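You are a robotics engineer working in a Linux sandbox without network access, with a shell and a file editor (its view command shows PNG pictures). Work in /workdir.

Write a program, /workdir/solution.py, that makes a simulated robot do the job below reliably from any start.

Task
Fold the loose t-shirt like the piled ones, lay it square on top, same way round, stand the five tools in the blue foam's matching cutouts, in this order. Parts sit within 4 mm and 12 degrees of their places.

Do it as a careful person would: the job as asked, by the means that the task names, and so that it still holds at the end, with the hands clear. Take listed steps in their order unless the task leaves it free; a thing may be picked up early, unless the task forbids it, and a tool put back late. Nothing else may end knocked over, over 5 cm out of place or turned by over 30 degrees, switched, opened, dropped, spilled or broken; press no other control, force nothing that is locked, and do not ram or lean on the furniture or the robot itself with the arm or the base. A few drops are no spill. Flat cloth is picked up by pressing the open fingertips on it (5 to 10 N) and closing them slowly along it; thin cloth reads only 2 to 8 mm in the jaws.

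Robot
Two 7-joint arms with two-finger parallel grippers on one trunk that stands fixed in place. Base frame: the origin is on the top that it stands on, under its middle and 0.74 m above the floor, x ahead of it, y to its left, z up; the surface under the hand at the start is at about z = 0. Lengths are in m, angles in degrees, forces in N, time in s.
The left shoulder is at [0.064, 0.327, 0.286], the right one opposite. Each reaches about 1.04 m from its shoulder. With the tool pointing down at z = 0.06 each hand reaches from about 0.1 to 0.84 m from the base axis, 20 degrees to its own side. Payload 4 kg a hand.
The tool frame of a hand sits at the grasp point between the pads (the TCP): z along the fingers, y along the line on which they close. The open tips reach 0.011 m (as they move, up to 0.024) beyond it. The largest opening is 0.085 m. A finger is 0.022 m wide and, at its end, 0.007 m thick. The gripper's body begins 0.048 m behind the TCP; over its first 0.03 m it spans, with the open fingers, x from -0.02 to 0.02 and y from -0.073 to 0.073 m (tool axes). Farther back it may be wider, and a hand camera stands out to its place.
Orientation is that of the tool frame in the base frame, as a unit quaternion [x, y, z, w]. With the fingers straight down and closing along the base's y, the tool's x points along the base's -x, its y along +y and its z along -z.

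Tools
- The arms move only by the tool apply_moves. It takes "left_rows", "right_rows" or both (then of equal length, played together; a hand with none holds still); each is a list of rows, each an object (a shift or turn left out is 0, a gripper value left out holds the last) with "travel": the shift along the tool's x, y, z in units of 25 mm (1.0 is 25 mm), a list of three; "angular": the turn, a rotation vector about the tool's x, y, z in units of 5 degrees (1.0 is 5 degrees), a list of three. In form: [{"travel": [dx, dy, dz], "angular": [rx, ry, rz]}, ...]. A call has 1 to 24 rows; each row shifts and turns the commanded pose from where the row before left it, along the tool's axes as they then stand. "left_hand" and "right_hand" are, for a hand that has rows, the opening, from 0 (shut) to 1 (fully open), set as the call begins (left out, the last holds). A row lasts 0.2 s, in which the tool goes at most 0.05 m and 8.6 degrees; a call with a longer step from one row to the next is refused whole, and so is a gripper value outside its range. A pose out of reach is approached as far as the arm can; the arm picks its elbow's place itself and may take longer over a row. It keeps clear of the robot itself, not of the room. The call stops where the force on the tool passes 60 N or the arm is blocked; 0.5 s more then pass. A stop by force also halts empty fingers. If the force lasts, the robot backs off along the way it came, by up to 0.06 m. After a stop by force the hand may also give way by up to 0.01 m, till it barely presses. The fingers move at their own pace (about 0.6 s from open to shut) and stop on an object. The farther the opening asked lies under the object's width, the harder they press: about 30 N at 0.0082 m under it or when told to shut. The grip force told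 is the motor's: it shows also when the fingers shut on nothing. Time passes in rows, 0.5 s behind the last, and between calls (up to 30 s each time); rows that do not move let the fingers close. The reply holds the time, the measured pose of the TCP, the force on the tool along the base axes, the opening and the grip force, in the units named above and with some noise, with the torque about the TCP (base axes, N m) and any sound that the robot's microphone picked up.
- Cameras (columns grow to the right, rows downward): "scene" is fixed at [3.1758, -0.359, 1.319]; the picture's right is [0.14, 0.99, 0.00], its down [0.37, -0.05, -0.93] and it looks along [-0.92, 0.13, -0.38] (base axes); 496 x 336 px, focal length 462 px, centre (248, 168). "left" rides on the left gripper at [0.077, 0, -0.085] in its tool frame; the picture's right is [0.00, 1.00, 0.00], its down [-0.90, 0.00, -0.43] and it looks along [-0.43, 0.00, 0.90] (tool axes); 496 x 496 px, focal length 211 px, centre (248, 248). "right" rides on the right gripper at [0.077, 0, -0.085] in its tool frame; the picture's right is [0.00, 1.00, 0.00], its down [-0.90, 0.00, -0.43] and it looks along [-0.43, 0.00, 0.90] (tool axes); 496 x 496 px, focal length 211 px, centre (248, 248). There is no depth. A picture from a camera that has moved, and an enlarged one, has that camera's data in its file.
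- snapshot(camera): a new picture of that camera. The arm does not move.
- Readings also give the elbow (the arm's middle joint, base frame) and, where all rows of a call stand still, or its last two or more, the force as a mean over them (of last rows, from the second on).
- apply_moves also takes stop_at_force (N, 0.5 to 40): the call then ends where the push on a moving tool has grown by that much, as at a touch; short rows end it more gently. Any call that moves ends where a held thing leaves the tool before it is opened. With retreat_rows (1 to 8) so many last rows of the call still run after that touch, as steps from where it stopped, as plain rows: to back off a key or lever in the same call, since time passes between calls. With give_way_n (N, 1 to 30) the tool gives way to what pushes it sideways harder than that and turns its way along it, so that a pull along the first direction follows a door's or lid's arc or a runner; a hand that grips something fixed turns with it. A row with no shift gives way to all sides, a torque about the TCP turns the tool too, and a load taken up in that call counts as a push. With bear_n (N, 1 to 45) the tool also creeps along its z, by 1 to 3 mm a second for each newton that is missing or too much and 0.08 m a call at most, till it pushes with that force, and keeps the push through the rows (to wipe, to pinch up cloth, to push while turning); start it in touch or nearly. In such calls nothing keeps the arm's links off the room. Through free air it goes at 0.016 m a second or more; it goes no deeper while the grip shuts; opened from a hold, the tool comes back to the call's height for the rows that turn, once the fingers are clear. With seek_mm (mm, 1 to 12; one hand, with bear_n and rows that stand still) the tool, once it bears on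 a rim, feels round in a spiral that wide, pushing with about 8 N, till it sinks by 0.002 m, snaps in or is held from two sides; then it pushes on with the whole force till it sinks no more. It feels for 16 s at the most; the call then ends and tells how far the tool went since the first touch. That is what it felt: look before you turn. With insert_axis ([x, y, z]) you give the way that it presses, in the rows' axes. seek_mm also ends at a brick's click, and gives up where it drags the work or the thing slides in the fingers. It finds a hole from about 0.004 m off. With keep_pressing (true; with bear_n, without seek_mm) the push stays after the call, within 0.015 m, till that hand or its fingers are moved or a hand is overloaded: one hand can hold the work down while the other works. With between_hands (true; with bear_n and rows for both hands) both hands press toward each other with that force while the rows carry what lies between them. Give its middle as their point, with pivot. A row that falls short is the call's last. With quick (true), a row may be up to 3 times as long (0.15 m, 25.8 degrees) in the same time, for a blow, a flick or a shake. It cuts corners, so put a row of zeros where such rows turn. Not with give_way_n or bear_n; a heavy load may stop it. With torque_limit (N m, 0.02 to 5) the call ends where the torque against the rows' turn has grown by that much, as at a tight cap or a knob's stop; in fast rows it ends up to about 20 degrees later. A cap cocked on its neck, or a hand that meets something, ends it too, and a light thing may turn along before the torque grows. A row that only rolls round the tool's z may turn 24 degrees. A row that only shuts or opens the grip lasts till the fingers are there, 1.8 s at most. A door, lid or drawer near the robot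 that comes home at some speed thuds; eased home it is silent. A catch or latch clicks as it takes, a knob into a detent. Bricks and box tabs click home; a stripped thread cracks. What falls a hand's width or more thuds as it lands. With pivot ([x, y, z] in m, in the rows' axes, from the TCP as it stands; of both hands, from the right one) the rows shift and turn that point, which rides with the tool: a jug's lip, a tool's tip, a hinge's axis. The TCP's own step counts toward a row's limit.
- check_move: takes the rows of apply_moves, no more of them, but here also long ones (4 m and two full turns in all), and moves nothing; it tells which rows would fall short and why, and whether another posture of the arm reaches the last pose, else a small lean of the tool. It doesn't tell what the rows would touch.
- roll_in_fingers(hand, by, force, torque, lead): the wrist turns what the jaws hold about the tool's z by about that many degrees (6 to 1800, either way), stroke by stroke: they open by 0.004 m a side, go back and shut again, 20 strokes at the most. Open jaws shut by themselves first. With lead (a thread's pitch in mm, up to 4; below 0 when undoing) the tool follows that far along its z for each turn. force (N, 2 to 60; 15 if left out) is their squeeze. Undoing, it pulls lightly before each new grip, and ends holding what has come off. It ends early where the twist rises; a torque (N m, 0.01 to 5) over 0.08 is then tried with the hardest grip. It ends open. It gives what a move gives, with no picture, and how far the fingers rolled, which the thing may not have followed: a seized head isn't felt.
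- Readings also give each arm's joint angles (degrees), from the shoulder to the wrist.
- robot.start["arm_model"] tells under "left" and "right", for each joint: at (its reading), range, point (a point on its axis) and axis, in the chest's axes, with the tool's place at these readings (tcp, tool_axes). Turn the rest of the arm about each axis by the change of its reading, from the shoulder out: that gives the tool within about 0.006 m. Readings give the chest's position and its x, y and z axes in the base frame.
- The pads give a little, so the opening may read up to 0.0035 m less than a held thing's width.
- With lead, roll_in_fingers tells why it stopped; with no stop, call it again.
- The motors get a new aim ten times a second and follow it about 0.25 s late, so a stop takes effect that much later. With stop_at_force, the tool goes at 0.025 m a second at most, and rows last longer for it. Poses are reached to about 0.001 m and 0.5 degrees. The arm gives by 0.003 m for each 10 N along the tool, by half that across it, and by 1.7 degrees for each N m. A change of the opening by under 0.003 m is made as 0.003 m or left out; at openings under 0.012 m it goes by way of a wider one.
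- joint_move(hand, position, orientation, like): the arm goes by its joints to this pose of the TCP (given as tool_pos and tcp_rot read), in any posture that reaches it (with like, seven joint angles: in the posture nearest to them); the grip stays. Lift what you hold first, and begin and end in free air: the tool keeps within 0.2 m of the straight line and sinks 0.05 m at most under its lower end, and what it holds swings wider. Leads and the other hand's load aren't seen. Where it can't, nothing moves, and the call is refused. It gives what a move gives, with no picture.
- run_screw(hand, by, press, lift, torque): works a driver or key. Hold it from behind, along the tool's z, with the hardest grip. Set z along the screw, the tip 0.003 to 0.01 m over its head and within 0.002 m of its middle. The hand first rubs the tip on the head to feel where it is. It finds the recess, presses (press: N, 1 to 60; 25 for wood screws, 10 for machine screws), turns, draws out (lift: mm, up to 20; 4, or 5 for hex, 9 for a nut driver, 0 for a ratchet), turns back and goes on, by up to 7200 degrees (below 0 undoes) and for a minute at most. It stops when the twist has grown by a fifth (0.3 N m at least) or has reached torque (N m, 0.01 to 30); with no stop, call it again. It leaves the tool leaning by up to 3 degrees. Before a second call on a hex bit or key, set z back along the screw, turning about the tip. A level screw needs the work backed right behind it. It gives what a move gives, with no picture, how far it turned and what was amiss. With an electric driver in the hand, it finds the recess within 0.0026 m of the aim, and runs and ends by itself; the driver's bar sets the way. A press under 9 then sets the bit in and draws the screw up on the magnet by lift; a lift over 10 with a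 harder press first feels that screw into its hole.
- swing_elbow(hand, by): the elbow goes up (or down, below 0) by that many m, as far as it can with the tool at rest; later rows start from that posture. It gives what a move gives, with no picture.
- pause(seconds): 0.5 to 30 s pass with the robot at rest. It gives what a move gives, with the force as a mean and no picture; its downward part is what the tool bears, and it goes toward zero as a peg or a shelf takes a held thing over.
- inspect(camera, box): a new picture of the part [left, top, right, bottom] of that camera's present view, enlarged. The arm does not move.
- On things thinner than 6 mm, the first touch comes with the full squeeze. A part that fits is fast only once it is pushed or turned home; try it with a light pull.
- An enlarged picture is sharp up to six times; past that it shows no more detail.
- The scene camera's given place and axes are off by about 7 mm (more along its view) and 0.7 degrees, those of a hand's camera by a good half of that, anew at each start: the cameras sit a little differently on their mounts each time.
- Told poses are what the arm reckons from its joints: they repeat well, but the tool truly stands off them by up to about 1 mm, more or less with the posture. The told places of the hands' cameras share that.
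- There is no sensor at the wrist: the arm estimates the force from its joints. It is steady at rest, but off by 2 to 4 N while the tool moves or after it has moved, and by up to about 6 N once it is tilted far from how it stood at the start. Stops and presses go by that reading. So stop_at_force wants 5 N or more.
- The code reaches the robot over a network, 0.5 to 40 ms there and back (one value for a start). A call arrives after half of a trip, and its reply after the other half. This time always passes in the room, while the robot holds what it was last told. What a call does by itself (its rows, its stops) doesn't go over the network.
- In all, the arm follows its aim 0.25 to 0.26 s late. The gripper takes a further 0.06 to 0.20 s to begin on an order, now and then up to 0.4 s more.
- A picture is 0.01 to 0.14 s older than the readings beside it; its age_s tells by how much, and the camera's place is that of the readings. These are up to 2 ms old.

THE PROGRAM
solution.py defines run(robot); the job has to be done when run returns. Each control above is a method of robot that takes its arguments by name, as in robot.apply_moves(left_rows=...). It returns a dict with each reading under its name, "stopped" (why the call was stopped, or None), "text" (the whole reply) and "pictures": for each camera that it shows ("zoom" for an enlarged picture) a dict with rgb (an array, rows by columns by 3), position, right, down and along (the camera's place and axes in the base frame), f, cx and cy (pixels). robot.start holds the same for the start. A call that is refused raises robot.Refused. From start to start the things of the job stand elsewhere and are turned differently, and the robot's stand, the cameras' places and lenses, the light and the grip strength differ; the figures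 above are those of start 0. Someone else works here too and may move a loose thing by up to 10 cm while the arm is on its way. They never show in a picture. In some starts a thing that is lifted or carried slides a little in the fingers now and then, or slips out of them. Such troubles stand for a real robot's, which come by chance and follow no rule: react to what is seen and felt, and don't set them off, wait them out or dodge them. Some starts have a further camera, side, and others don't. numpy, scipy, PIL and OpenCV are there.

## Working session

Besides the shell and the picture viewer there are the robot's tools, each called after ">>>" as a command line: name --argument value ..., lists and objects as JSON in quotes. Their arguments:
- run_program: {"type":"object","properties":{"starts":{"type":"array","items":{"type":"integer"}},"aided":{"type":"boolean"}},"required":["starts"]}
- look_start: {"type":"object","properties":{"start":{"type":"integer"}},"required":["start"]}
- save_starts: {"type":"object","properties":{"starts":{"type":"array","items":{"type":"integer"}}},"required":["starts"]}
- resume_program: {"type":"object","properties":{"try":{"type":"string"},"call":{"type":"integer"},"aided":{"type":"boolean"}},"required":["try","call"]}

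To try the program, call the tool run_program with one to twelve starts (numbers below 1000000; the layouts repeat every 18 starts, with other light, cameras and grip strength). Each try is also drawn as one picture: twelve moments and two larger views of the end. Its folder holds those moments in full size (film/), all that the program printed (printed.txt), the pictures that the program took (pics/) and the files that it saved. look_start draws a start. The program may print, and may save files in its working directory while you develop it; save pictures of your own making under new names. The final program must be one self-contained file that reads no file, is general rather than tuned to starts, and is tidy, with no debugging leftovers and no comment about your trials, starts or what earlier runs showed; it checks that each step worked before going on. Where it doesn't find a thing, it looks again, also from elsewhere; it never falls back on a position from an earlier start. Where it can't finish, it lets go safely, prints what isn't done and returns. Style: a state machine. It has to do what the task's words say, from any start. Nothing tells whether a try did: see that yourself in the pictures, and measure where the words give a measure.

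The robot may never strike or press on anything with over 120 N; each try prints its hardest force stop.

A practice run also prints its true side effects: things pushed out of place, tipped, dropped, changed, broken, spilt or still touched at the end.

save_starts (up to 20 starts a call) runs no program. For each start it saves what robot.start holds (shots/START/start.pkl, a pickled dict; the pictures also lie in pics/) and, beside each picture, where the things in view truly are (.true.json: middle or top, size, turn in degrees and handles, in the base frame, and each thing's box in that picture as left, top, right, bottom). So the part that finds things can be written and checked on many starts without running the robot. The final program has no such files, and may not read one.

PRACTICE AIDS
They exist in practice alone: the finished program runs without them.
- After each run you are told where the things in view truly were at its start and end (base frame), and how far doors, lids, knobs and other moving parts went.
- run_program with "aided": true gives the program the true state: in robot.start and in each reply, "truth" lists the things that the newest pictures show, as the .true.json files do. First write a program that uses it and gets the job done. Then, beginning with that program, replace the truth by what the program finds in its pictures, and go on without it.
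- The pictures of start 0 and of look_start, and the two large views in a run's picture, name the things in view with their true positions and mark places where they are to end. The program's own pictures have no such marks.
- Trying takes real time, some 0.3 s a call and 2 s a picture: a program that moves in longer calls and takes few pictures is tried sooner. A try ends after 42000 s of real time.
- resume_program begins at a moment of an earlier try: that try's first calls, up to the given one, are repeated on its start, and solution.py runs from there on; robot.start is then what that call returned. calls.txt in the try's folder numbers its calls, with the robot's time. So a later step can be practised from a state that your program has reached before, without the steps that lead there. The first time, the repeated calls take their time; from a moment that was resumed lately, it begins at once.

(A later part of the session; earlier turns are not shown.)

```bash
cd /workdir; cat fin/g_push.py fin/i_fold.py fin/j_job.py
```

```text
# -------------------------------------------------------------------------- sliding the pile

# The left hand pushes the pile with its two open fingers. Places are complex here, and angles in radians.
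HEAVY_END = 0.02        # how far the pile's weight lies from its middle, toward the fold
GYRATION = 0.019        # the squared radius of gyration of that weight
HALF_PILE = np.array([FOLDED_LENGTH, FOLDED_WIDTH]) / 2 - 0.004


def flat(point):
    return point[0] + 1j * point[1]


def spatial(place, z=0.0):
    return vec(place.real, place.imag, z)


@dataclass
class Push:
    """An arc, or an array of arcs, for the middle of the pile's weight."""
    place: complex
    yaw: float
    course: float       # in the pile's own frame
    bend: float
    length: float

    def after(self, share):
        turned = self.bend * self.length * share
        chord = self.length * share * np.sinc(turned / (2 * np.pi))
        return self.place + chord * np.exp(1j * (self.yaw + self.course + turned / 2)), self.yaw + turned

    def contact(self):
        """Where and along which normal the fingers push, in the pile's frame; their slant, and their miss."""
        edge = np.round(self.course / (np.pi / 2)).astype(int) % 4
        normal = edge * np.pi / 2
        slant = wrap(self.course - normal, 2 * np.pi)
        depth = HALF_PILE[edge % 2] + HEAVY_END * np.cos(normal)
        ideal = -(self.bend * GYRATION + depth * np.sin(slant)) / np.cos(slant) - HEAVY_END * np.sin(normal)
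        room = HALF_PILE[1 - edge % 2] - 0.055
        along = np.clip(ideal, -room, room)
        return np.exp(1j * normal) * (1j * along - HALF_PILE[edge % 2]) - HEAVY_END, normal, slant, abs(ideal - along)

    def cost(self, region, posts):
        """High if the pile or the fingers would leave the region or meet a post, given as (point, radius)."""
        point, normal, slant, miss = self.contact()
        excess = [miss - 0.022, abs(slant) / 4 - 0.06]
        for share in np.linspace(0, 1, 6):
            place, yaw = self.after(share)
            ahead = np.exp(1j * yaw)
            fingers = [place + ahead * (point + np.exp(1j * normal) * (side - 0.045)) for side in (0.05j, -0.05j)]
            reach = abs(np.mean(fingers, axis=0) - flat(SHOULDER['left']))
            excess += [0.2 - reach, reach - 0.72]
            middle = place - ahead * HEAVY_END
            corners = [middle + ahead * flat(HALF_PILE * signs) for signs in ((1, 1), (1, -1), (-1, 1), (-1, -1))]
            for spot in fingers + corners:
                excess += [region[0] - spot.real, spot.real - region[1], region[2] - spot.imag, spot.imag - region[3]]
            for post, radius in posts:
                local = (flat(post) - middle) / ahead
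                beyond = np.maximum(abs(np.column_stack([local.real, local.imag])) - HALF_PILE, 0)
                excess += [radius - np.hypot(*beyond.T), *(radius + 0.01 - abs(f - flat(post)) for f in fingers)]
        effort = 0.12 + self.length + 0.8 * slant ** 2 + 2 * miss + 0.004 * self.bend ** 2 * self.length
        return effort + 20 * np.maximum(excess, 0).sum(axis=0)


def first_push(pile, goal, slack, region, posts, samples=12000):
    """The first of the up to three pushes that bring the pile most cheaply within slack of the goal."""
    random = np.random.default_rng(0).uniform
    start = flat(pile.centre + HEAVY_END * heading(pile.yaw)), np.radians(pile.yaw)
    plans = []
    for detours in range(3):
        pushes, (place, yaw) = [], (np.full(samples, value) for value in start)
        for _ in range(detours):
            course = np.floor(random(0, 4, samples)) * np.pi / 2 + random(-0.24, 0.24, samples)
            pushes.append(Push(place, yaw, course, random(-6, 6, samples), random(0.02, 0.35, samples)))
            place, yaw = pushes[-1].after(1)
        shares = random(-1, 1, (3, samples))
        off = shares * np.array(slack)[:, None]
        end_yaw = np.radians(goal.yaw + off[2])
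        shift = flat(goal.centre) + flat(off) + HEAVY_END * np.exp(1j * end_yaw) - place
        turned = wrap(end_yaw - yaw, 2 * np.pi)
        length = abs(shift) / np.sinc(turned / (2 * np.pi))
        pushes.append(Push(place, yaw, np.angle(shift) - yaw - turned / 2, turned / length, length))
        costs = sum(push.cost(region, posts) for push in pushes) + 0.06 * (shares ** 2).sum(axis=0)
        best = np.argmin(costs)
        plans.append((costs[best], Push(*(field[best] for field in vars(pushes[0]).values()))))
    cost, push = min(plans, key=lambda plan: plan[0])
    if cost > 4:
        raise Setback('there is no free way for the pile')
    return push


def make_push(rig, push):
    """Makes the push; gives the place and yaw that the pile should have then."""
    point, normal, _, _ = push.contact()

    def pose(share, back, z, step=LONG_STEP):
        place, yaw = push.after(share)
        tip = place + np.exp(1j * yaw) * (point - np.exp(1j * normal) * (back + 0.011))
        z += 0.003 + fingertip_reach(WIDE_OPEN) - TCP_TO_TIP
        return Pose(spatial(tip, z), np.degrees(yaw + normal), step=step)

    halfway = pose(0.5, 0, 0)
    flip = handy('left', halfway.tip, halfway.facing) - halfway.facing

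    def leg(*arguments):
        goal = pose(*arguments)
        return {'left': replace(goal, facing=goal.facing + flip)}

    rig.travel('left', leg(0, 0.025, SAFE_HEIGHT)['left'])
    rig.move(leg(0, 0.025, 0.085))
    if rig.move(leg(0, 0.025, 0, 0.005), touch=9):
        raise Setback('the fingers came down on something beside the pile')
    shares = np.linspace(0, 1, int(push.length / 0.028) + 2)[1:]
    rig.move(leg(0, 0, 0, 0.0125), *(leg(share, 0, 0, 0.03) for share in shares),
             leg(1, 0.02, 0, 0.03), leg(1, 0.02, SAFE_HEIGHT))
    place, yaw = push.after(1)
    return spatial(place - HEAVY_END * np.exp(1j * yaw)), np.degrees(yaw)


def slide_pile(scene, goal, slack, region):
    """Looks and pushes by turns till the pile is at the goal, give or take about slack (x, y, yaw)."""
    posts = [(MAST, 0.06), (SHOULDER['left'], 0.075)]
    posts += [(s.centre, s.footprint.length / 2 + 0.015) for s in scene.sightings.values()]
    for _ in range(8):
        pile = scene.look_at_pile()
        off = np.append((pile.centre - goal.centre)[:2], wrap(pile.yaw - goal.yaw))
        if (abs(off) < 1.4 * np.array(slack)).all():
            return
        pile.centre, pile.yaw = make_push(scene.rig, first_push(pile, goal, slack, region, posts))
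    raise Setback('the pushes do not bring the pile to its place')


# ----------------------------------------------------------------------------------- folding

SHIRT_LENGTH = 0.654        # from the hem to the collar's tips, less what the fold takes
HEM_GRIP_WIDTH, SHOULDER_GRIP_WIDTH = 0.429, 0.37
HALF_FOLD_LENGTH = 0.364
SIDE_LINE = 0.138           # from the shirt's middle to the line by which it is hung for the side folds
FOLD_GRIP, FOLD_STRETCH = 0.028, 0.012
FOLD_LEAN = 30              # the right hand has to lean this much over the pile, so it takes the fold leaning
LOST_GAP, WEAK_SQUEEZE = 0.0012, 12

# Ways of the fingertips in the drapes. SPREAD: (x, z, share of the sag that a bunched corner is given).
SPREAD_UP = [(0.38, 0.49, 0.7), (0.275, 0.705, 1)]
SPREAD_DOWN = [(0.285, 0.675, 1), (0.485, 0.55, 1), (0.605, 0.37, 1), (0.5, 0.25, 1), (0.6, 0.13, 0.7), (0.54, 0.05, 0)]
HALVE_UP = [(0.31, 0.4), (0.235, 0.635)]
HALVE_DOWN = [(0.255, 0.59), (0.465, 0.485), (0.605, 0.285), (0.42, 0.125)]
PILE_OUT = [(-0.1, 0.555), (0.163, 0.32)]       # (across the pile, z)
PILE_BACK = [(0.05, 0.28), (-0.05, 0.19), (-0.115, 0.054)]


def pair(middle, across, width, z, facings, step=LONG_STEP):
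    """Poses of both hands on a level line; the left one lies toward the heading across."""
    return {hand: Pose(at_height(middle + SIDE[hand] * width / 2 * heading(across), z), facing, step=step)
            for hand, facing in zip(HANDS, facings)}


def leaning(poses, lean):
    """The poses, with the right hand leaning along its fingertips' edge, whose low corner keeps the height."""
    tip = poses['right'].tip + 0.011 * np.sin(np.radians(np.linalg.norm(lean))) * Z
    return {**poses, 'right': replace(poses['right'], tip=tip, lean=least_lean('right', tip, lean))}


class Folding:
    """The three drapes that fold the shirt."""

    def __init__(self, scene):
        self.scene, self.rig = scene, scene.rig
        self.holds = False
        self.hem_depth = 0.09       # how far under the collar's tips the hem of the halved shirt lies

    def pinch(self, places, facings, opening, force, lean=0 * Z):
        """Takes up the cloth at a place for each hand; gives the middle between the grips, and their distance."""
        def poses(z, step):
            return leaning({hand: Pose(at_height(places[hand], z), facing, step=step)
                            for hand, facing in zip(HANDS, facings)}, lean)

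        goals = poses(0.16, LONG_STEP)
        for hand in sorted(HANDS, key=lambda h: -apart(goals[h].tip, self.rig.tip(OTHER[h]))):
            self.rig.travel(hand, goals[hand])
        low = 0.008 + fingertip_reach(opening) - TCP_TO_TIP
        self.rig.move(poses(0.06, LONG_STEP), poses(low, 0.025), fingers=opening)
        if any(self.scene.shirt.has_moved(self.rig.view(hand), places[hand]) for hand in HANDS):
            raise Setback('the shirt has moved')
        self.rig.stay(HANDS, rows=5, bear_n=force)
        self.rig.stay(HANDS, fingers=0, bear_n=force)
        for _ in range(3):
            weak = [hand for hand in HANDS if self.rig.squeeze(hand) < WEAK_SQUEEZE]
            if weak:
                self.rig.stay(weak, fingers=0.0125)
                self.rig.stay(weak, fingers=0)
        self.holds = True
        self.check_hold()
        tips = [self.rig.tip(hand) for hand in HANDS]
        return at_height(np.mean(tips, axis=0), 0), apart(*tips)

    def check_hold(self):
        if min(self.rig.gap(hand) for hand in HANDS) < LOST_GAP:
            raise Setback('the shirt is not in both hands')

    def drape(self, *legs, settle=0):
        self.rig.move(*legs, settle=settle)
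        self.check_hold()

    def let_go(self, opening=0.04):
        self.rig.stay(HANDS, fingers=opening)
        self.holds = False
        self.rig.move({hand: Pose(self.rig.tip(hand) + 0.12 * Z) for hand in HANDS})

    def put_down(self):
        """Lowers whatever of the shirt is held onto the table."""
        tips = {hand: self.rig.tip(hand) for hand in HANDS}
        middle, height = np.mean(list(tips.values()), axis=0), min(tip[2] for tip in tips.values())
        if height > 0.1:
            shift = vec(0.45, 0.05) - middle if height > 0.2 else 0 * Z
            with suppress(Setback):
                self.rig.move({hand: Pose(at_height(tip + shift, 0.06), step=0.035) for hand, tip in tips.items()})
        self.let_go()

    def spread(self):
        """Hangs the shirt by its hem and lays its shoulders down flat, with the rest in pleats behind them."""
        shirt = self.scene.look_at_shirt(vec(0.44, 0.26))
        corners, yaw = shirt.hem_corners()
        if not 0.3 < apart(*corners.values()) < 0.48 or abs(yaw) > 35:
            raise Setback('the hem is not in view')
        sag = {hand: 0.055 * (shirt.roughness(corners[hand]) > 0.19) for hand in HANDS}
        places = {hand: corners[hand] - turn(Z * yaw) @ vec(0.02, 0.012 * SIDE[hand]) for hand in HANDS}
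        middle, width = self.pinch(places, (yaw, yaw), 0.042, 7)

        def legs(way, step):
            return [{hand: Pose(vec(x, 0.01 + SIDE[hand] * HEM_GRIP_WIDTH / 2, z - share * sag[hand]), 0, step=step)
                     for hand in HANDS} for x, z, share in way]

        self.drape(pair(middle, yaw + 90, width + 0.015, 0.06, (yaw, yaw)))
        self.drape(pair(vec(0.48, 0.11), 90, 0.41, 0.28, (0, 0)), *legs(SPREAD_UP, LONG_STEP), settle=2)
        self.drape(*legs(SPREAD_DOWN, 0.04))
        self.let_go(WIDE_OPEN)

    def halve(self):
        """Hangs the shirt by its shoulders, lays its lower half down and the upper half back over it."""
        collar, yaw = self.scene.look_at_shirt(vec(0.4, 0.0)).collar()
        depth = neckline(SHOULDER_GRIP_WIDTH / 2) + 0.02
        places = {hand: collar + turn(Z * yaw) @ vec(depth, SIDE[hand] * SHOULDER_GRIP_WIDTH / 2) for hand in HANDS}
        middle, width = self.pinch(places, (yaw - 180, yaw + 180), 0.042, 7)
        facings, y = (-180, 180), -0.015
        self.drape(pair(middle + 0.02 * X, yaw + 90, width, 0.15, facings),
                   *(pair(vec(x, y), 90, width, z, facings) for x, z in HALVE_UP), settle=2)
        self.drape(*(pair(vec(x, y), 90, width, z, facings, 0.042) for x, z in HALVE_DOWN))
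        lower = Cloth([self.rig.view(hand) for hand in HANDS], vec(0.35, y), 0.003)
        left, right = (lower.span(vec(0, y + side * SIDE_LINE), X)[0] for side in (1, -1))
        skew = np.clip(np.degrees((right - left) / (2 * SIDE_LINE)), -3.5, 3.5)
        tips = (left + right) / 2 - (2 * HALF_FOLD_LENGTH - SHIRT_LENGTH)
        end = np.clip(tips + depth - 0.007, 0.255, 0.33)
        self.drape(pair(vec(end, y), 90 + skew, width, 0.012, facings, 0.04))
        self.let_go()
        collar, yaw, _ = self.look_at_half()
        self.hem_depth = (vec(right, y - SIDE_LINE) - collar) @ heading(yaw)

    def look_at_half(self):
        """The halved shirt's collar, the heading from there to its stripe, and its length."""
        shirt = self.scene.look_at_shirt(vec(0.4, -0.015))
        collar, stripes = shirt.collar()[0], shirt.stripes()
        if not stripes:
            raise Setback('the halved shirt does not lie flat')
        yaw = (angle_of(stripes[0].centre - collar) + wrap(stripes[0].yaw + 90, 180)) / 2
        return collar, yaw, shirt.span(collar, heading(yaw))[1]

    def lay_on_pile(self):
        """Hangs the halved shirt by a line beside its middle and drapes it on the pile, sides underneath."""
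        collar, yaw, length = self.look_at_half()
        line = collar - SIDE_LINE * heading(yaw + 90)
        shoulder, fold = self.scene.shirt.span(line, heading(yaw))
        near, far = max(shoulder + 0.018, self.hem_depth + 0.014), fold - FOLD_GRIP
        places = {'left': line + near * heading(yaw), 'right': line + far * heading(yaw)}
        pile = self.scene.pile
        middle, width = self.pinch(places, (yaw, yaw + 175), 0.06, 10, -FOLD_LEAN * heading(yaw))
        target = pile.centre + ((near + far - length) / 2 + 0.004) * heading(pile.yaw)

        def line_at(place, turned, z, step=0.045):
            poses = pair(place, turned + 180, width + FOLD_STRETCH, z, (turned, turned + 175), step)
            return leaning(poses, -FOLD_LEAN * heading(turned))

        def over_pile(across, z):
            return line_at(target + across * heading(pile.yaw + 90), pile.yaw, z, 0.04)

        self.drape(line_at(middle, yaw, 0.1), line_at(middle + 0.04 * Y, -45, 0.27),
                   line_at(vec(0.36, 0.04), pile.yaw, 0.45), line_at(vec(0.3, 0.17), pile.yaw, 0.59))
        self.drape(over_pile(-0.13, 0.59), settle=2)
        for way in (PILE_OUT, PILE_BACK):
            self.drape(*(over_pile(across, z) for across, z in way))
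        self.scene.shirt, self.scene.pile_top = None, 0.09
        self.let_go(0.034)
        self.rig.move({'right': Pose(vec(0.42, 0.1, 0.25), 60)}, {'right': ASIDE['right']})

    def check(self):
        """Whether the folded shirt lies square on the pile, by its outline and its stripe."""
        pile = self.scene.pile
        packet = Cloth([self.scene.look('left', pile.centre, 0.34, 0)], pile.centre, 0.055)
        beyond = (abs(pile.local(packet.outline)).max(axis=0) - (FOLDED_LENGTH / 2, FOLDED_WIDTH / 2)).max()
        stripes = packet.stripes()
        if beyond > 0.025 or not stripes or abs(pile.local(stripes[0].centre) - (STRIPE_ON_PILE, 0)).max() > 0.025:
            raise Setback('the shirt does not lie square on the pile')


# ----------------------------------------------------------------------------- state machine

class Job:
    """Each state is a method that begins by looking and raises Setback if it did not work; then it is tried again."""

    # state: (tries, next state, next state once the tries are used up, what is then left undone)
    STATES = {
        'calibrate': (3, 'survey', 'retire', 'the whole job'),
        'survey': (2, 'park_tools', 'retire', 'the whole job'),
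        'park_tools': (8, 'clear_foam', 'stand_tools', 'folding the shirt'),
        'clear_foam': (3, 'spread', 'return_foam', 'folding the shirt'),
        'spread': (4, 'halve', 'return_foam', 'folding the shirt'),
        'halve': (3, 'fetch_pile', 'return_foam', 'folding the shirt'),
        'fetch_pile': (3, 'lay_on_pile', 'return_pile', 'laying the shirt on the pile'),
        'lay_on_pile': (3, 'check_fold', 'return_pile', 'laying the shirt on the pile'),
        'check_fold': (1, 'return_pile', 'return_pile', 'laying the shirt square'),
        'return_pile': (3, 'return_foam', 'return_foam', 'putting the pile back'),
        'return_foam': (3, 'stand_tools', 'stand_tools', 'putting the foam back'),
        'stand_tools': (10, 'retire', 'retire', 'standing all tools in the foam'),
        'retire': (2, None, None, 'drawing the hands back'),
    }

    def __init__(self, robot):
        self.rig = Rig(robot)
        self.scene = Scene(self.rig)
        self.tools, self.folding = ToolWork(self.scene), Folding(self.scene)
        self.foam_home = self.pile_home = None
        self.queue = list(TOOLS)

    def run(self):
        state, failures, undone = 'calibrate', 0, []
        while state:
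            tries, after_success, after_failure, task = self.STATES[state]
            try:
                getattr(self, state)()
                state, failures = after_success, 0
            except Setback as setback:
                print(f'{state}: {setback}')
                self.let_go()
                failures += 1
                if failures == tries:
                    undone.append(task)
                    state, failures = after_failure, 0
        print('Not done: ' + '; '.join(undone) if undone else 'Done.')

    def let_go(self):
        """Puts down what the hands hold, and lifts them clear."""
        with suppress(Setback):
            if self.tools.grasp:
                self.tools.put_aside()
            if self.folding.holds:
                self.folding.put_down()
        for hand in HANDS:
            with suppress(Setback):
                if self.rig.tip(hand)[2] < SAFE_HEIGHT - 0.015:
                    self.rig.stay([hand], fingers=self.rig.gap(hand) + 0.008)
                    self.rig.rise([hand])

    def calibrate(self):
        for hand in HANDS:
            self.rig.travel(hand, ASIDE[hand])
            self.rig.view(hand)
        for hand in HANDS:
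            self.scene.calibrate(hand)

    def survey(self):
        self.scene.look_at_foam('right')
        self.scene.survey_tools()
        self.scene.look_at_pile()
        self.scene.look_at_shirt(vec(0.44, 0.26))

    def park_tools(self):
        def order(tool):
            sighting = self.scene.sightings.get(tool.name)
            return (0, sighting.centre[1]) if sighting and sighting.centre[1] < 0.15 else (1, -TOOLS.index(tool))

        for tool in sorted(TOOLS, key=order):
            if not self.tools.is_parked(tool):
                self.tools.park(tool)

    def clear_foam(self):
        self.foam_home = self.foam_home or self.scene.look_at_foam('right').outline
        self.tools.drag_foam(replace(self.foam_home, centre=vec(0.115, -0.115), yaw=90))

    def spread(self):
        self.folding.spread()

    def halve(self):
        self.folding.halve()

    def fetch_pile(self):
        """Slides the pile beside the shirt, turned so that both hands reach along its side."""
        self.pile_home = self.pile_home or replace(self.scene.look_at_pile())
        edge = min(self.scene.shirt.outline[:, 1].max(), 0.28)
        goal = replace(self.pile_home, centre=vec(0.425, max(0.475, edge + 0.21)), yaw=-87)
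        slide_pile(self.scene, goal, (0.013, 0.013, 4.5), (-0.08, 0.67, edge, 1.05))

    def lay_on_pile(self):
        self.folding.lay_on_pile()

    def check_fold(self):
        self.folding.check()

    def return_pile(self):
        if self.pile_home:
            slide_pile(self.scene, self.pile_home, (0.014, 0.014, 6), (-0.1, 0.67, 0.1, 1.05))

    def return_foam(self):
        if self.foam_home:
            self.tools.drag_foam(self.foam_home)

    def stand_tools(self):
        """A tool that gives trouble goes to the end of the queue. At last all are looked at once more."""
        for tool in list(self.queue):
            self.queue.append(self.queue.pop(0))
            if not self.tools.is_seated(tool):
                self.tools.insert(tool)
        for tool in TOOLS:
            self.tools.check_seat(tool)

    def retire(self):
        for hand in HANDS:
            self.rig.withdraw(hand)


def run(robot):
    Job(robot).run()
```

```bash
cd /workdir; cat dev/x2.py dev/wrap.py dev/mk2.py; cat /tmp/dry1.py /tmp/dry2.py; cat /tmp/ed.py /tmp/L.py /tmp/pk.py
```

```text
def shirt_log(tag): log('   T', tag, {k: v for k, v in D['truth'].get('crew t-shirt', {}).items() if k not in ('box', 'name')})
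CHORD, ARC = [(-0.115, 0.054)], [(0.05, 0.28), (-0.05, 0.19), (-0.115, 0.054)]
def variant(key):
    global FOLD_GRIP, FOLD_STRETCH, FOLD_LEAN, PILE_OUT, PILE_BACK
    FOLD_LEAN, PILE_BACK, FOLD_STRETCH, FOLD_GRIP = {0:(30,CHORD,.012,.028),1:(30,ARC,.012,.028),3:(30,ARC,.012,.028),4:(30,ARC,.004,.028),7:(0,ARC,.012,.018),9:(20,ARC,.012,.024),
        13:(30,CHORD,.02,.028),14:(20,CHORD,.012,.024),43:(30,ARC,.02,.022),187:(30,ARC,.012,.038),5:(0,CHORD,.012,.018)}.get(key,(30,ARC,.012,.028))
    if key == 3: PILE_OUT = [(-0.1, 0.555), (0.2, 0.28)]; PILE_BACK = [(0.05, 0.26), (-0.05, 0.18), (-0.115, 0.054)]
    log('VAR', FOLD_LEAN, PILE_OUT, PILE_BACK, FOLD_STRETCH, FOLD_GRIP)
def _draped(s, r, *a):
    D['k'] += 1; shirt_log(f"{D['state']} {D['k']}")
    c = np.mean([s.rig.tip(h) for h in HANDS], axis=0)
    if D['state'] == 'lay_on_pile' and c[1] > .2: watch(s.rig, f"w{D['k']:02d}", (c[0], c[1], c[2] * .6), .3 + c[2] / 2)
spy(Folding, 'drape', _draped)
def oblique(job, tag='o'):
    p = job.scene.pile; rig = job.rig
    watch(rig, 'w' + tag, at_height(p.centre, .05), .3)
    for k, (hand, tip, f) in enumerate((('left', p.centre + .12 * heading(p.yaw + 90) + .14 * Z, p.yaw + 90), ('left', p.centre + .2 * heading(p.yaw) + .14 * Z, p.yaw))):
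        with suppress(Setback):
            rig.travel(hand, Pose(tip, handy(hand, tip, f, 360))); rig.view(hand); log('   oblique', f"v{D['n']:03d}")
    shirt_log('packet'); log('   slabs', D.get('slabs'))
AFTER['check_fold'] = lambda job: None if 'check_fold' in SKIP else oblique(job)
AFTER['retire'] = lambda job: (watch(job.rig, 'wend', (.25, .74, .05), .3), shirt_log('end'))


# ===== development wrapper
import json as _json, pickle as _pickle, time as _time, traceback as _tb
np.set_printoptions(precision=4, suppress=True, linewidth=200)
_T0 = _time.time(); D = {'n': 0, 'truth': {}, 'state': '', 'k': 0}
def log(*a): print(*a, file=open('log.txt', 'a'), flush=True)
_call = Rig.call
def _logged_call(self, control, **a):
    D['n'] += 1
    r = _call(self, control, **a)
    D['fresh'] = r.get('truth') or []
    folded = sorted([t for t in D['fresh'] if t['name'].startswith('folded')], key=lambda t: -t['centre'][2])
    if folded: D['slabs'] = folded
    for t in D['fresh']:
        o = D['truth'].get(t['name']); g = D['job'].tools.grasp
        if o and 'shirt' not in t['name'] and apart(o['centre'], t['centre']) > .008 and not (g and g.sighting.tool.name in t['name']): log('   MOVED', t['name'], o['centre'], t['centre'], t.get('tilt'))
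        D['truth'][t['name']] = t
    if control not in ('snapshot', 'inspect'):
        hs = [h for h in HANDS if h + '_rows' in a or a.get('hand') == h]
        log(f"[{D['n']}] {control[:5]} t={r['t']} real={_time.time()-_T0:.0f}", {k: v for k, v in a.items() if k in ('bear_n', 'stop_at_force')} or '',
            *[f"| {h[0]} {self.tip(h)} f{self.pose(h).facing:.0f} g{self.gap(h)*1000:.1f} F{r[h+'_contact_force']} gf{self.squeeze(h)} q{np.round(r[h+'_joint angles']).astype(int)}" for h in hs], r['stopped'] or '')
        if 'short' in r['text'] or 'thud' in r['text']: log('   TEXT', [l for l in r['text'].split('\n') if 'short' in l or 'thud' in l])
    elif a['camera'] in HANDS:
        p = r['pictures'].get('zoom') or r['pictures'][a['camera']]; h = a['camera']; D['last'] = (p, h)
        name = f"v{D['n']:03d}{h[0]}"
        _json.dump({'truth': D['fresh'], 'pos': self.frame(h)[0].tolist(), 'rot': self.frame(h)[1].tolist(), 'gap': self.gap(h), 'mount': self.mount[h].tolist(), 'tint': np.array(self.tint.get(h, Z)).tolist(), 'state': D['state'], 'cam': {k: np.array(v).tolist() for k, v in p.items() if k != 'rgb'}}, open(name + '.json', 'w'))
        cv2.imwrite(name + '.png', np.asarray(p['rgb'])[..., ::-1])
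    return r
Rig.call = _logged_call
def watch(rig, name, c=(.4, .25, .15), r=.6):
    p = rig.robot.start['pictures']['scene']
    if not 1 < p['position'][0] < 4: return
    d = np.array(c) - p['position']; z = d @ p['along']; u = (p['cx'] + p['f'] * (d @ p['right']) / z, p['cy'] + p['f'] * (d @ p['down']) / z)
    k = p['f'] * r / np.linalg.norm(d); H, W = p['rgb'].shape[:2]
    q = rig.call('inspect', camera='scene', box=[int(v) for v in (max(0, u[0]-k), max(0, u[1]-k*.68), min(W, u[0]+k), min(H, u[1]+k*.68))])['pictures']['zoom']
    cv2.imwrite(name + '.png', np.asarray(q['rgb'])[..., ::-1])
def spy(cls, name, after):
    f = getattr(cls, name)
    def g(self, *a, **k):
        r = f(self, *a, **k)
        try: after(self, r, *a)
        except Exception: log('spy failed', name, _tb.format_exc())
        return r
    setattr(cls, name, g)
def _true(name): return ([t for t in D['fresh'] if name in t['name']] or [None])[0]
def _spot(self, r, tool, view, place, radius):
    t = _true(tool.name)
    if r or radius < .1: log('   spot', tool.name, f"v{D['n']:03d}", r and (r.centre, 'q', round(r.quality, 2), 'stands' if r.stands else r.axes[2]), t and ('err', r and ((r.centre - t['centre']) * 1000).round(1), r and round(wrap(r.footprint.yaw - t['yaw'], 180), 1), 'tilt', t.get('tilt')))
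spy(Scene, 'spot', _spot)
spy(Scene, 'calibrate', lambda s, r, h: log('   mount', h, s.rig.mount[h]))
spy(Scene, 'look_at_foam', lambda s, r, h: log('   foam', r.outline.centre, round(r.outline.yaw, 1), {n: c.centre[:2] for n, c in r.cutouts.items()}, _true('foam') and (_true('foam')['centre'], _true('foam')['yaw'])))
spy(Scene, 'look_at_pile', lambda s, r: log('   pile', f"v{D['n']:03d}", r.centre, round(r.yaw, 1), round(r.length, 3), round(r.width, 3), [(t['centre'], t['yaw']) for t in D.get('slabs', [])]))
spy(Scene, 'look_at_shirt', lambda s, r, p: log('   SHIRT', f"v{D['n']:03d}", {k: v for k, v in D['truth'].get('crew t-shirt', {}).items() if k not in ('box', 'name')}))
_make_push = make_push
def make_push(rig, p):
    r = _make_push(rig, p); log('   PUSH', np.round([p.place.real, p.place.imag, p.yaw, p.course, p.bend, p.length], 3), 'expected', r[0], round(r[1], 1)); return r
spy(Foam, 'has_moved', lambda s, r, v: log('   foam moved?', f"v{D['n']:03d}", r))
spy(Cloth, 'has_moved', lambda s, r, v, p: log('   shirt moved?', f"v{D['n']:03d}", r))
spy(ToolWork, 'feel_down', lambda s, r, *a: log('   touch', round(r, 4)))
spy(Cloth, 'collar', lambda s, r: log('   collar', r))
spy(Folding, 'look_at_half', lambda s, r: log('   half', r, 'hem', s.hem_depth))
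def _state(name):
    f = getattr(Job, name)
    def g(self):
        D['state'] = name; log('STATE', name, 'call', D['n'])
        if name in SKIP: return
        try: f(self)
        except Setback as e: log('SETBACK', name, e); raise
        finally:
            if name in AFTER: AFTER[name](self)
    setattr(Job, name, g)
SKIP, AFTER = set(), {}
for _n in Job.STATES: _state(_n)
def variant(key): pass
def run(robot):
    key = KEYS.get(tuple(np.round(robot.start['left_tool_pos'], 3))); log('START', key); variant(key)
    job = Job(robot); D['job'] = job
    try: job.run()
    except Exception: log(_tb.format_exc()); print('CRASH', _tb.format_exc()[-200:])
import sys,pickle,glob,numpy as np
src=''.join(open(f).read() for f in sorted(glob.glob('/workdir/fin/?_*.py')))
if len(sys.argv)>1:
    K={}
    for f in glob.glob('/workdir/shots/*/start.pkl'):
        d=pickle.load(open(f,'rb')); K[tuple(float(x) for x in np.round(d['left_tool_pos'],3))]=int(f.split('/')[-2])
    src+=''.join(open('/workdir/dev/'+f).read()+'\n' for f in sys.argv[1:])+'KEYS='+repr(K)+'\n'
open('/workdir/solution.py','w').write(src); compile(src,'s','exec')
from hv import *
import fake,time
from dataclasses import replace
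f=fake.Fake(7); job=S.Job(f); rig,scene=job.rig,job.scene
rig.view=lambda *a,**k: None
S.Cloth.has_moved=lambda *a: False
rig.squeeze=lambda h: 20
n,vs,t=shirts('015_7',('lay_on_pile',))[0]
def las(place):
    goals={h:S.Pose(S.at_height(place+.17*S.SIDE[h]*S.Y,.3),0) for h in S.HANDS}
    for h in S.HANDS: rig.travel(h,goals[h])
    scene.shirt=S.Cloth(vs,place,.005); return scene.shirt
scene.look_at_shirt=las
mv=rig.move
def move(*legs,**k):
    r=mv(*legs,**k); print(f.n,*[f"{h[0]} {rig.tip(h).round(3)} lean{rig.pose(h).lean[:2].round()} f{rig.pose(h).facing:.0f} q{f.q[h].round()}" for h in legs[-1]]); return r
rig.move=move
for c,yaw in (((.425,.475),-87),((.443,.493),-93),((.407,.493),-81)):
    print('---',c,yaw); scene.pile=S.Patch(S.vec(*c),yaw,.372,.286); job.folding.lay_on_pile()
from hv import *
import fake,time
from dataclasses import replace
f=fake.Fake(7); job=S.Job(f); rig,scene,tw=job.rig,job.scene,job.tools
rig.view=lambda *a,**k: None
foam=S.find_foam(V(P('015_3',305))); scene.note_foam(foam); scene.look_at_foam=lambda h:(scene.look(h,foam.outline.centre,.2,back=.05),foam)[1]
scene.pile=S.Patch(S.vec(.18,.75),17,.372,.286)
S.Foam.has_moved=lambda *a: False
T={t.name:t for t in S.TOOLS}
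def put(name,x,y,yaw,rest=0,floor=0):
    R=T[name].rests[rest]; scene.sightings[name]=S.Sighting(T[name],S.vec(x,y,floor+abs(R[2])@T[name].size/2),S.turn(S.Z*yaw)@R)
def lc(rough):
    hand, place = S.nearer_hand(rough.centre), rough.centre
    facing = None if rough.footprint.corner else S.handy(hand, place, rough.footprint.yaw)
    scene.look(hand, place, max(0.14, rough.foot[2] + 0.11), facing, back=0.02, half=0.08)
    rough.centre[2]=rough.height/2+(0 if foam.outline.distance(rough.centre)>0 else .008 if rough.stands else .022); return rough
scene.look_closely=lc
ap=f.apply_moves
def apply(**k):
    k.pop('stop_at_force',None); r=ap(**k)
    for h in S.HANDS:
        if k.get(h+'_hand')==0: f.g[h]=W_[0]; r[h+'_finger_gap']=W_[0]
    return r
W_=[0]; f.apply_moves=apply
pk=tw.pick
def pick(g,fc): W_[0]=g.width; print('  pick',g.sighting.tool.name,g.hand,'tilt',g.tilt,'facing',round(fc),g.sighting.centre); pk(g,fc)
tw.pick=pick
rl=tw.release
def release(): g=tw.grasp; print('  release',g.foot(rig.pose(g.hand)),round(rig.pose(g.hand).facing),f.q[g.hand].round()); rl()
tw.release=release
t=time.time()
put('level',.23,-.293,53); tw.park(T['level']); print(time.time()-t)
put('padlock',.555,.94,51); tw.insert(T['padlock'])
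put('tape',.278,-.06,90,0,.008); put('jar',.276,-.16,0,0,.008); put('penlight',.288,-.115,180,1,.022); tw.insert(T['penlight'])
put('padlock',.358,-.182,-89,1,.022); tw.insert(T['padlock'])
put('level',.5,.6,-60,2); tw.insert(T['level'])
put('jar',.4,.9,-130,1); tw.insert(T['jar'])
print(time.time()-t)

def sub(f,a,b):
    p=f if f[0]=='/' else '/workdir/fin/'+f; s=open(p).read(); assert s.count(a)==1,(f,s.count(a),a); open(p,'w').write(s.replace(a,b))
def between(f,a,b,new):
    p=f if f[0]=='/' else '/workdir/fin/'+f; s=open(p).read(); assert s.count(a)==1,(f,s.count(a),a); i=s.index(a); j=s.index(b,i+1) if b else len(s); open(p,'w').write(s[:i]+new+s[j:])
import sys,json,cv2,numpy as np,glob,importlib.util,types
sys.path.insert(0,'/workdir/dev')
from vis import W,tile,lab
S=types.ModuleType('S'); sys.modules['S']=S
exec(compile(''.join(open(f).read() for f in sorted(glob.glob('/workdir/fin/?_*.py'))),'fin','exec'),S.__dict__)
np.set_printoptions(precision=4,suppress=True,linewidth=200)
def J(p): return json.load(open(p+'.json'))
def V(p,mount=None,tint=None):
    j=J(p); cam={k:np.array(v) for k,v in j['cam'].items()}; cam['rgb']=cv2.imread(p+'.png')[...,::-1]
    v=S.View(cam,np.array(j['pos']),np.array(j['rot']),j['gap'],np.array(j['mount'] if mount is None else mount),np.array(j['tint'] if tint is None else tint)); v.truth=j['truth']; v.name=p.split('runs/')[-1].replace('_start','_'); v.state=j['state']
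    return v
def P(run,n): return glob.glob(f'/workdir/runs/{run.replace("_","_start")}/v{n:03d}?.png')[0][:-4]
def show(ims,n,out='a'): W('/workdir/v/'+out+'.png',tile(ims,n))
def u8(a): return np.clip(a,0,255).astype(np.uint8).copy()
from L import *
import re
def packet(run,cell=.0008):
    L=open(f'/workdir/runs/{run.replace("_","_start")}/log.txt').read().split('\n')
    i=[k for k,l in enumerate(L) if l.startswith('STATE check_fold')]
    if not i: return None
    n0=int(L[i[0]].split()[-1])
    fs=sorted(f for f in glob.glob(f'/workdir/runs/{run.replace("_","_start")}/v???l.png') if int(f[-8:-5])>n0)
    v=V(fs[0][:-4])
    t=sorted([t for t in v.truth if t['name'].startswith('folded')],key=lambda t:-t['centre'][2])
    pl=[l for l in L[:i[0]] if l.startswith('   pile')][-1]
    m=re.match(r'\s+pile v\d+ \[([^\]]*)\] (\S+)',pl); c=np.array(m[1].split(),float); yaw=float(m[2])
    plan=S.Plan([v],S.around(c,.24),.055,cell); im=u8(plan.rgb)
    R=S.turn(S.Z*yaw)
    for e,col in ((0,(0,255,0)),(.015,(0,255,255))):
        pts=np.array([c+R@S.vec(a*(.186+e),b*(.143+e)) for a,b in ((1,1),(1,-1),(-1,-1),(-1,1))])
        cv2.polylines(im,[((pts-plan.origin)[:,1::-1]/cell).astype(np.int32)],True,col,1)
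    pts=np.array([c+R@S.vec(a*.2,0) for a in (1,-1)]); cv2.polylines(im,[((pts-plan.origin)[:,1::-1]/cell).astype(np.int32)],False,(0,255,0),1)
    return lab(im,run)
if __name__=='__main__':
    show([p for p in map(packet,sys.argv[2:]) if p is not None],int(sys.argv[1]))
```

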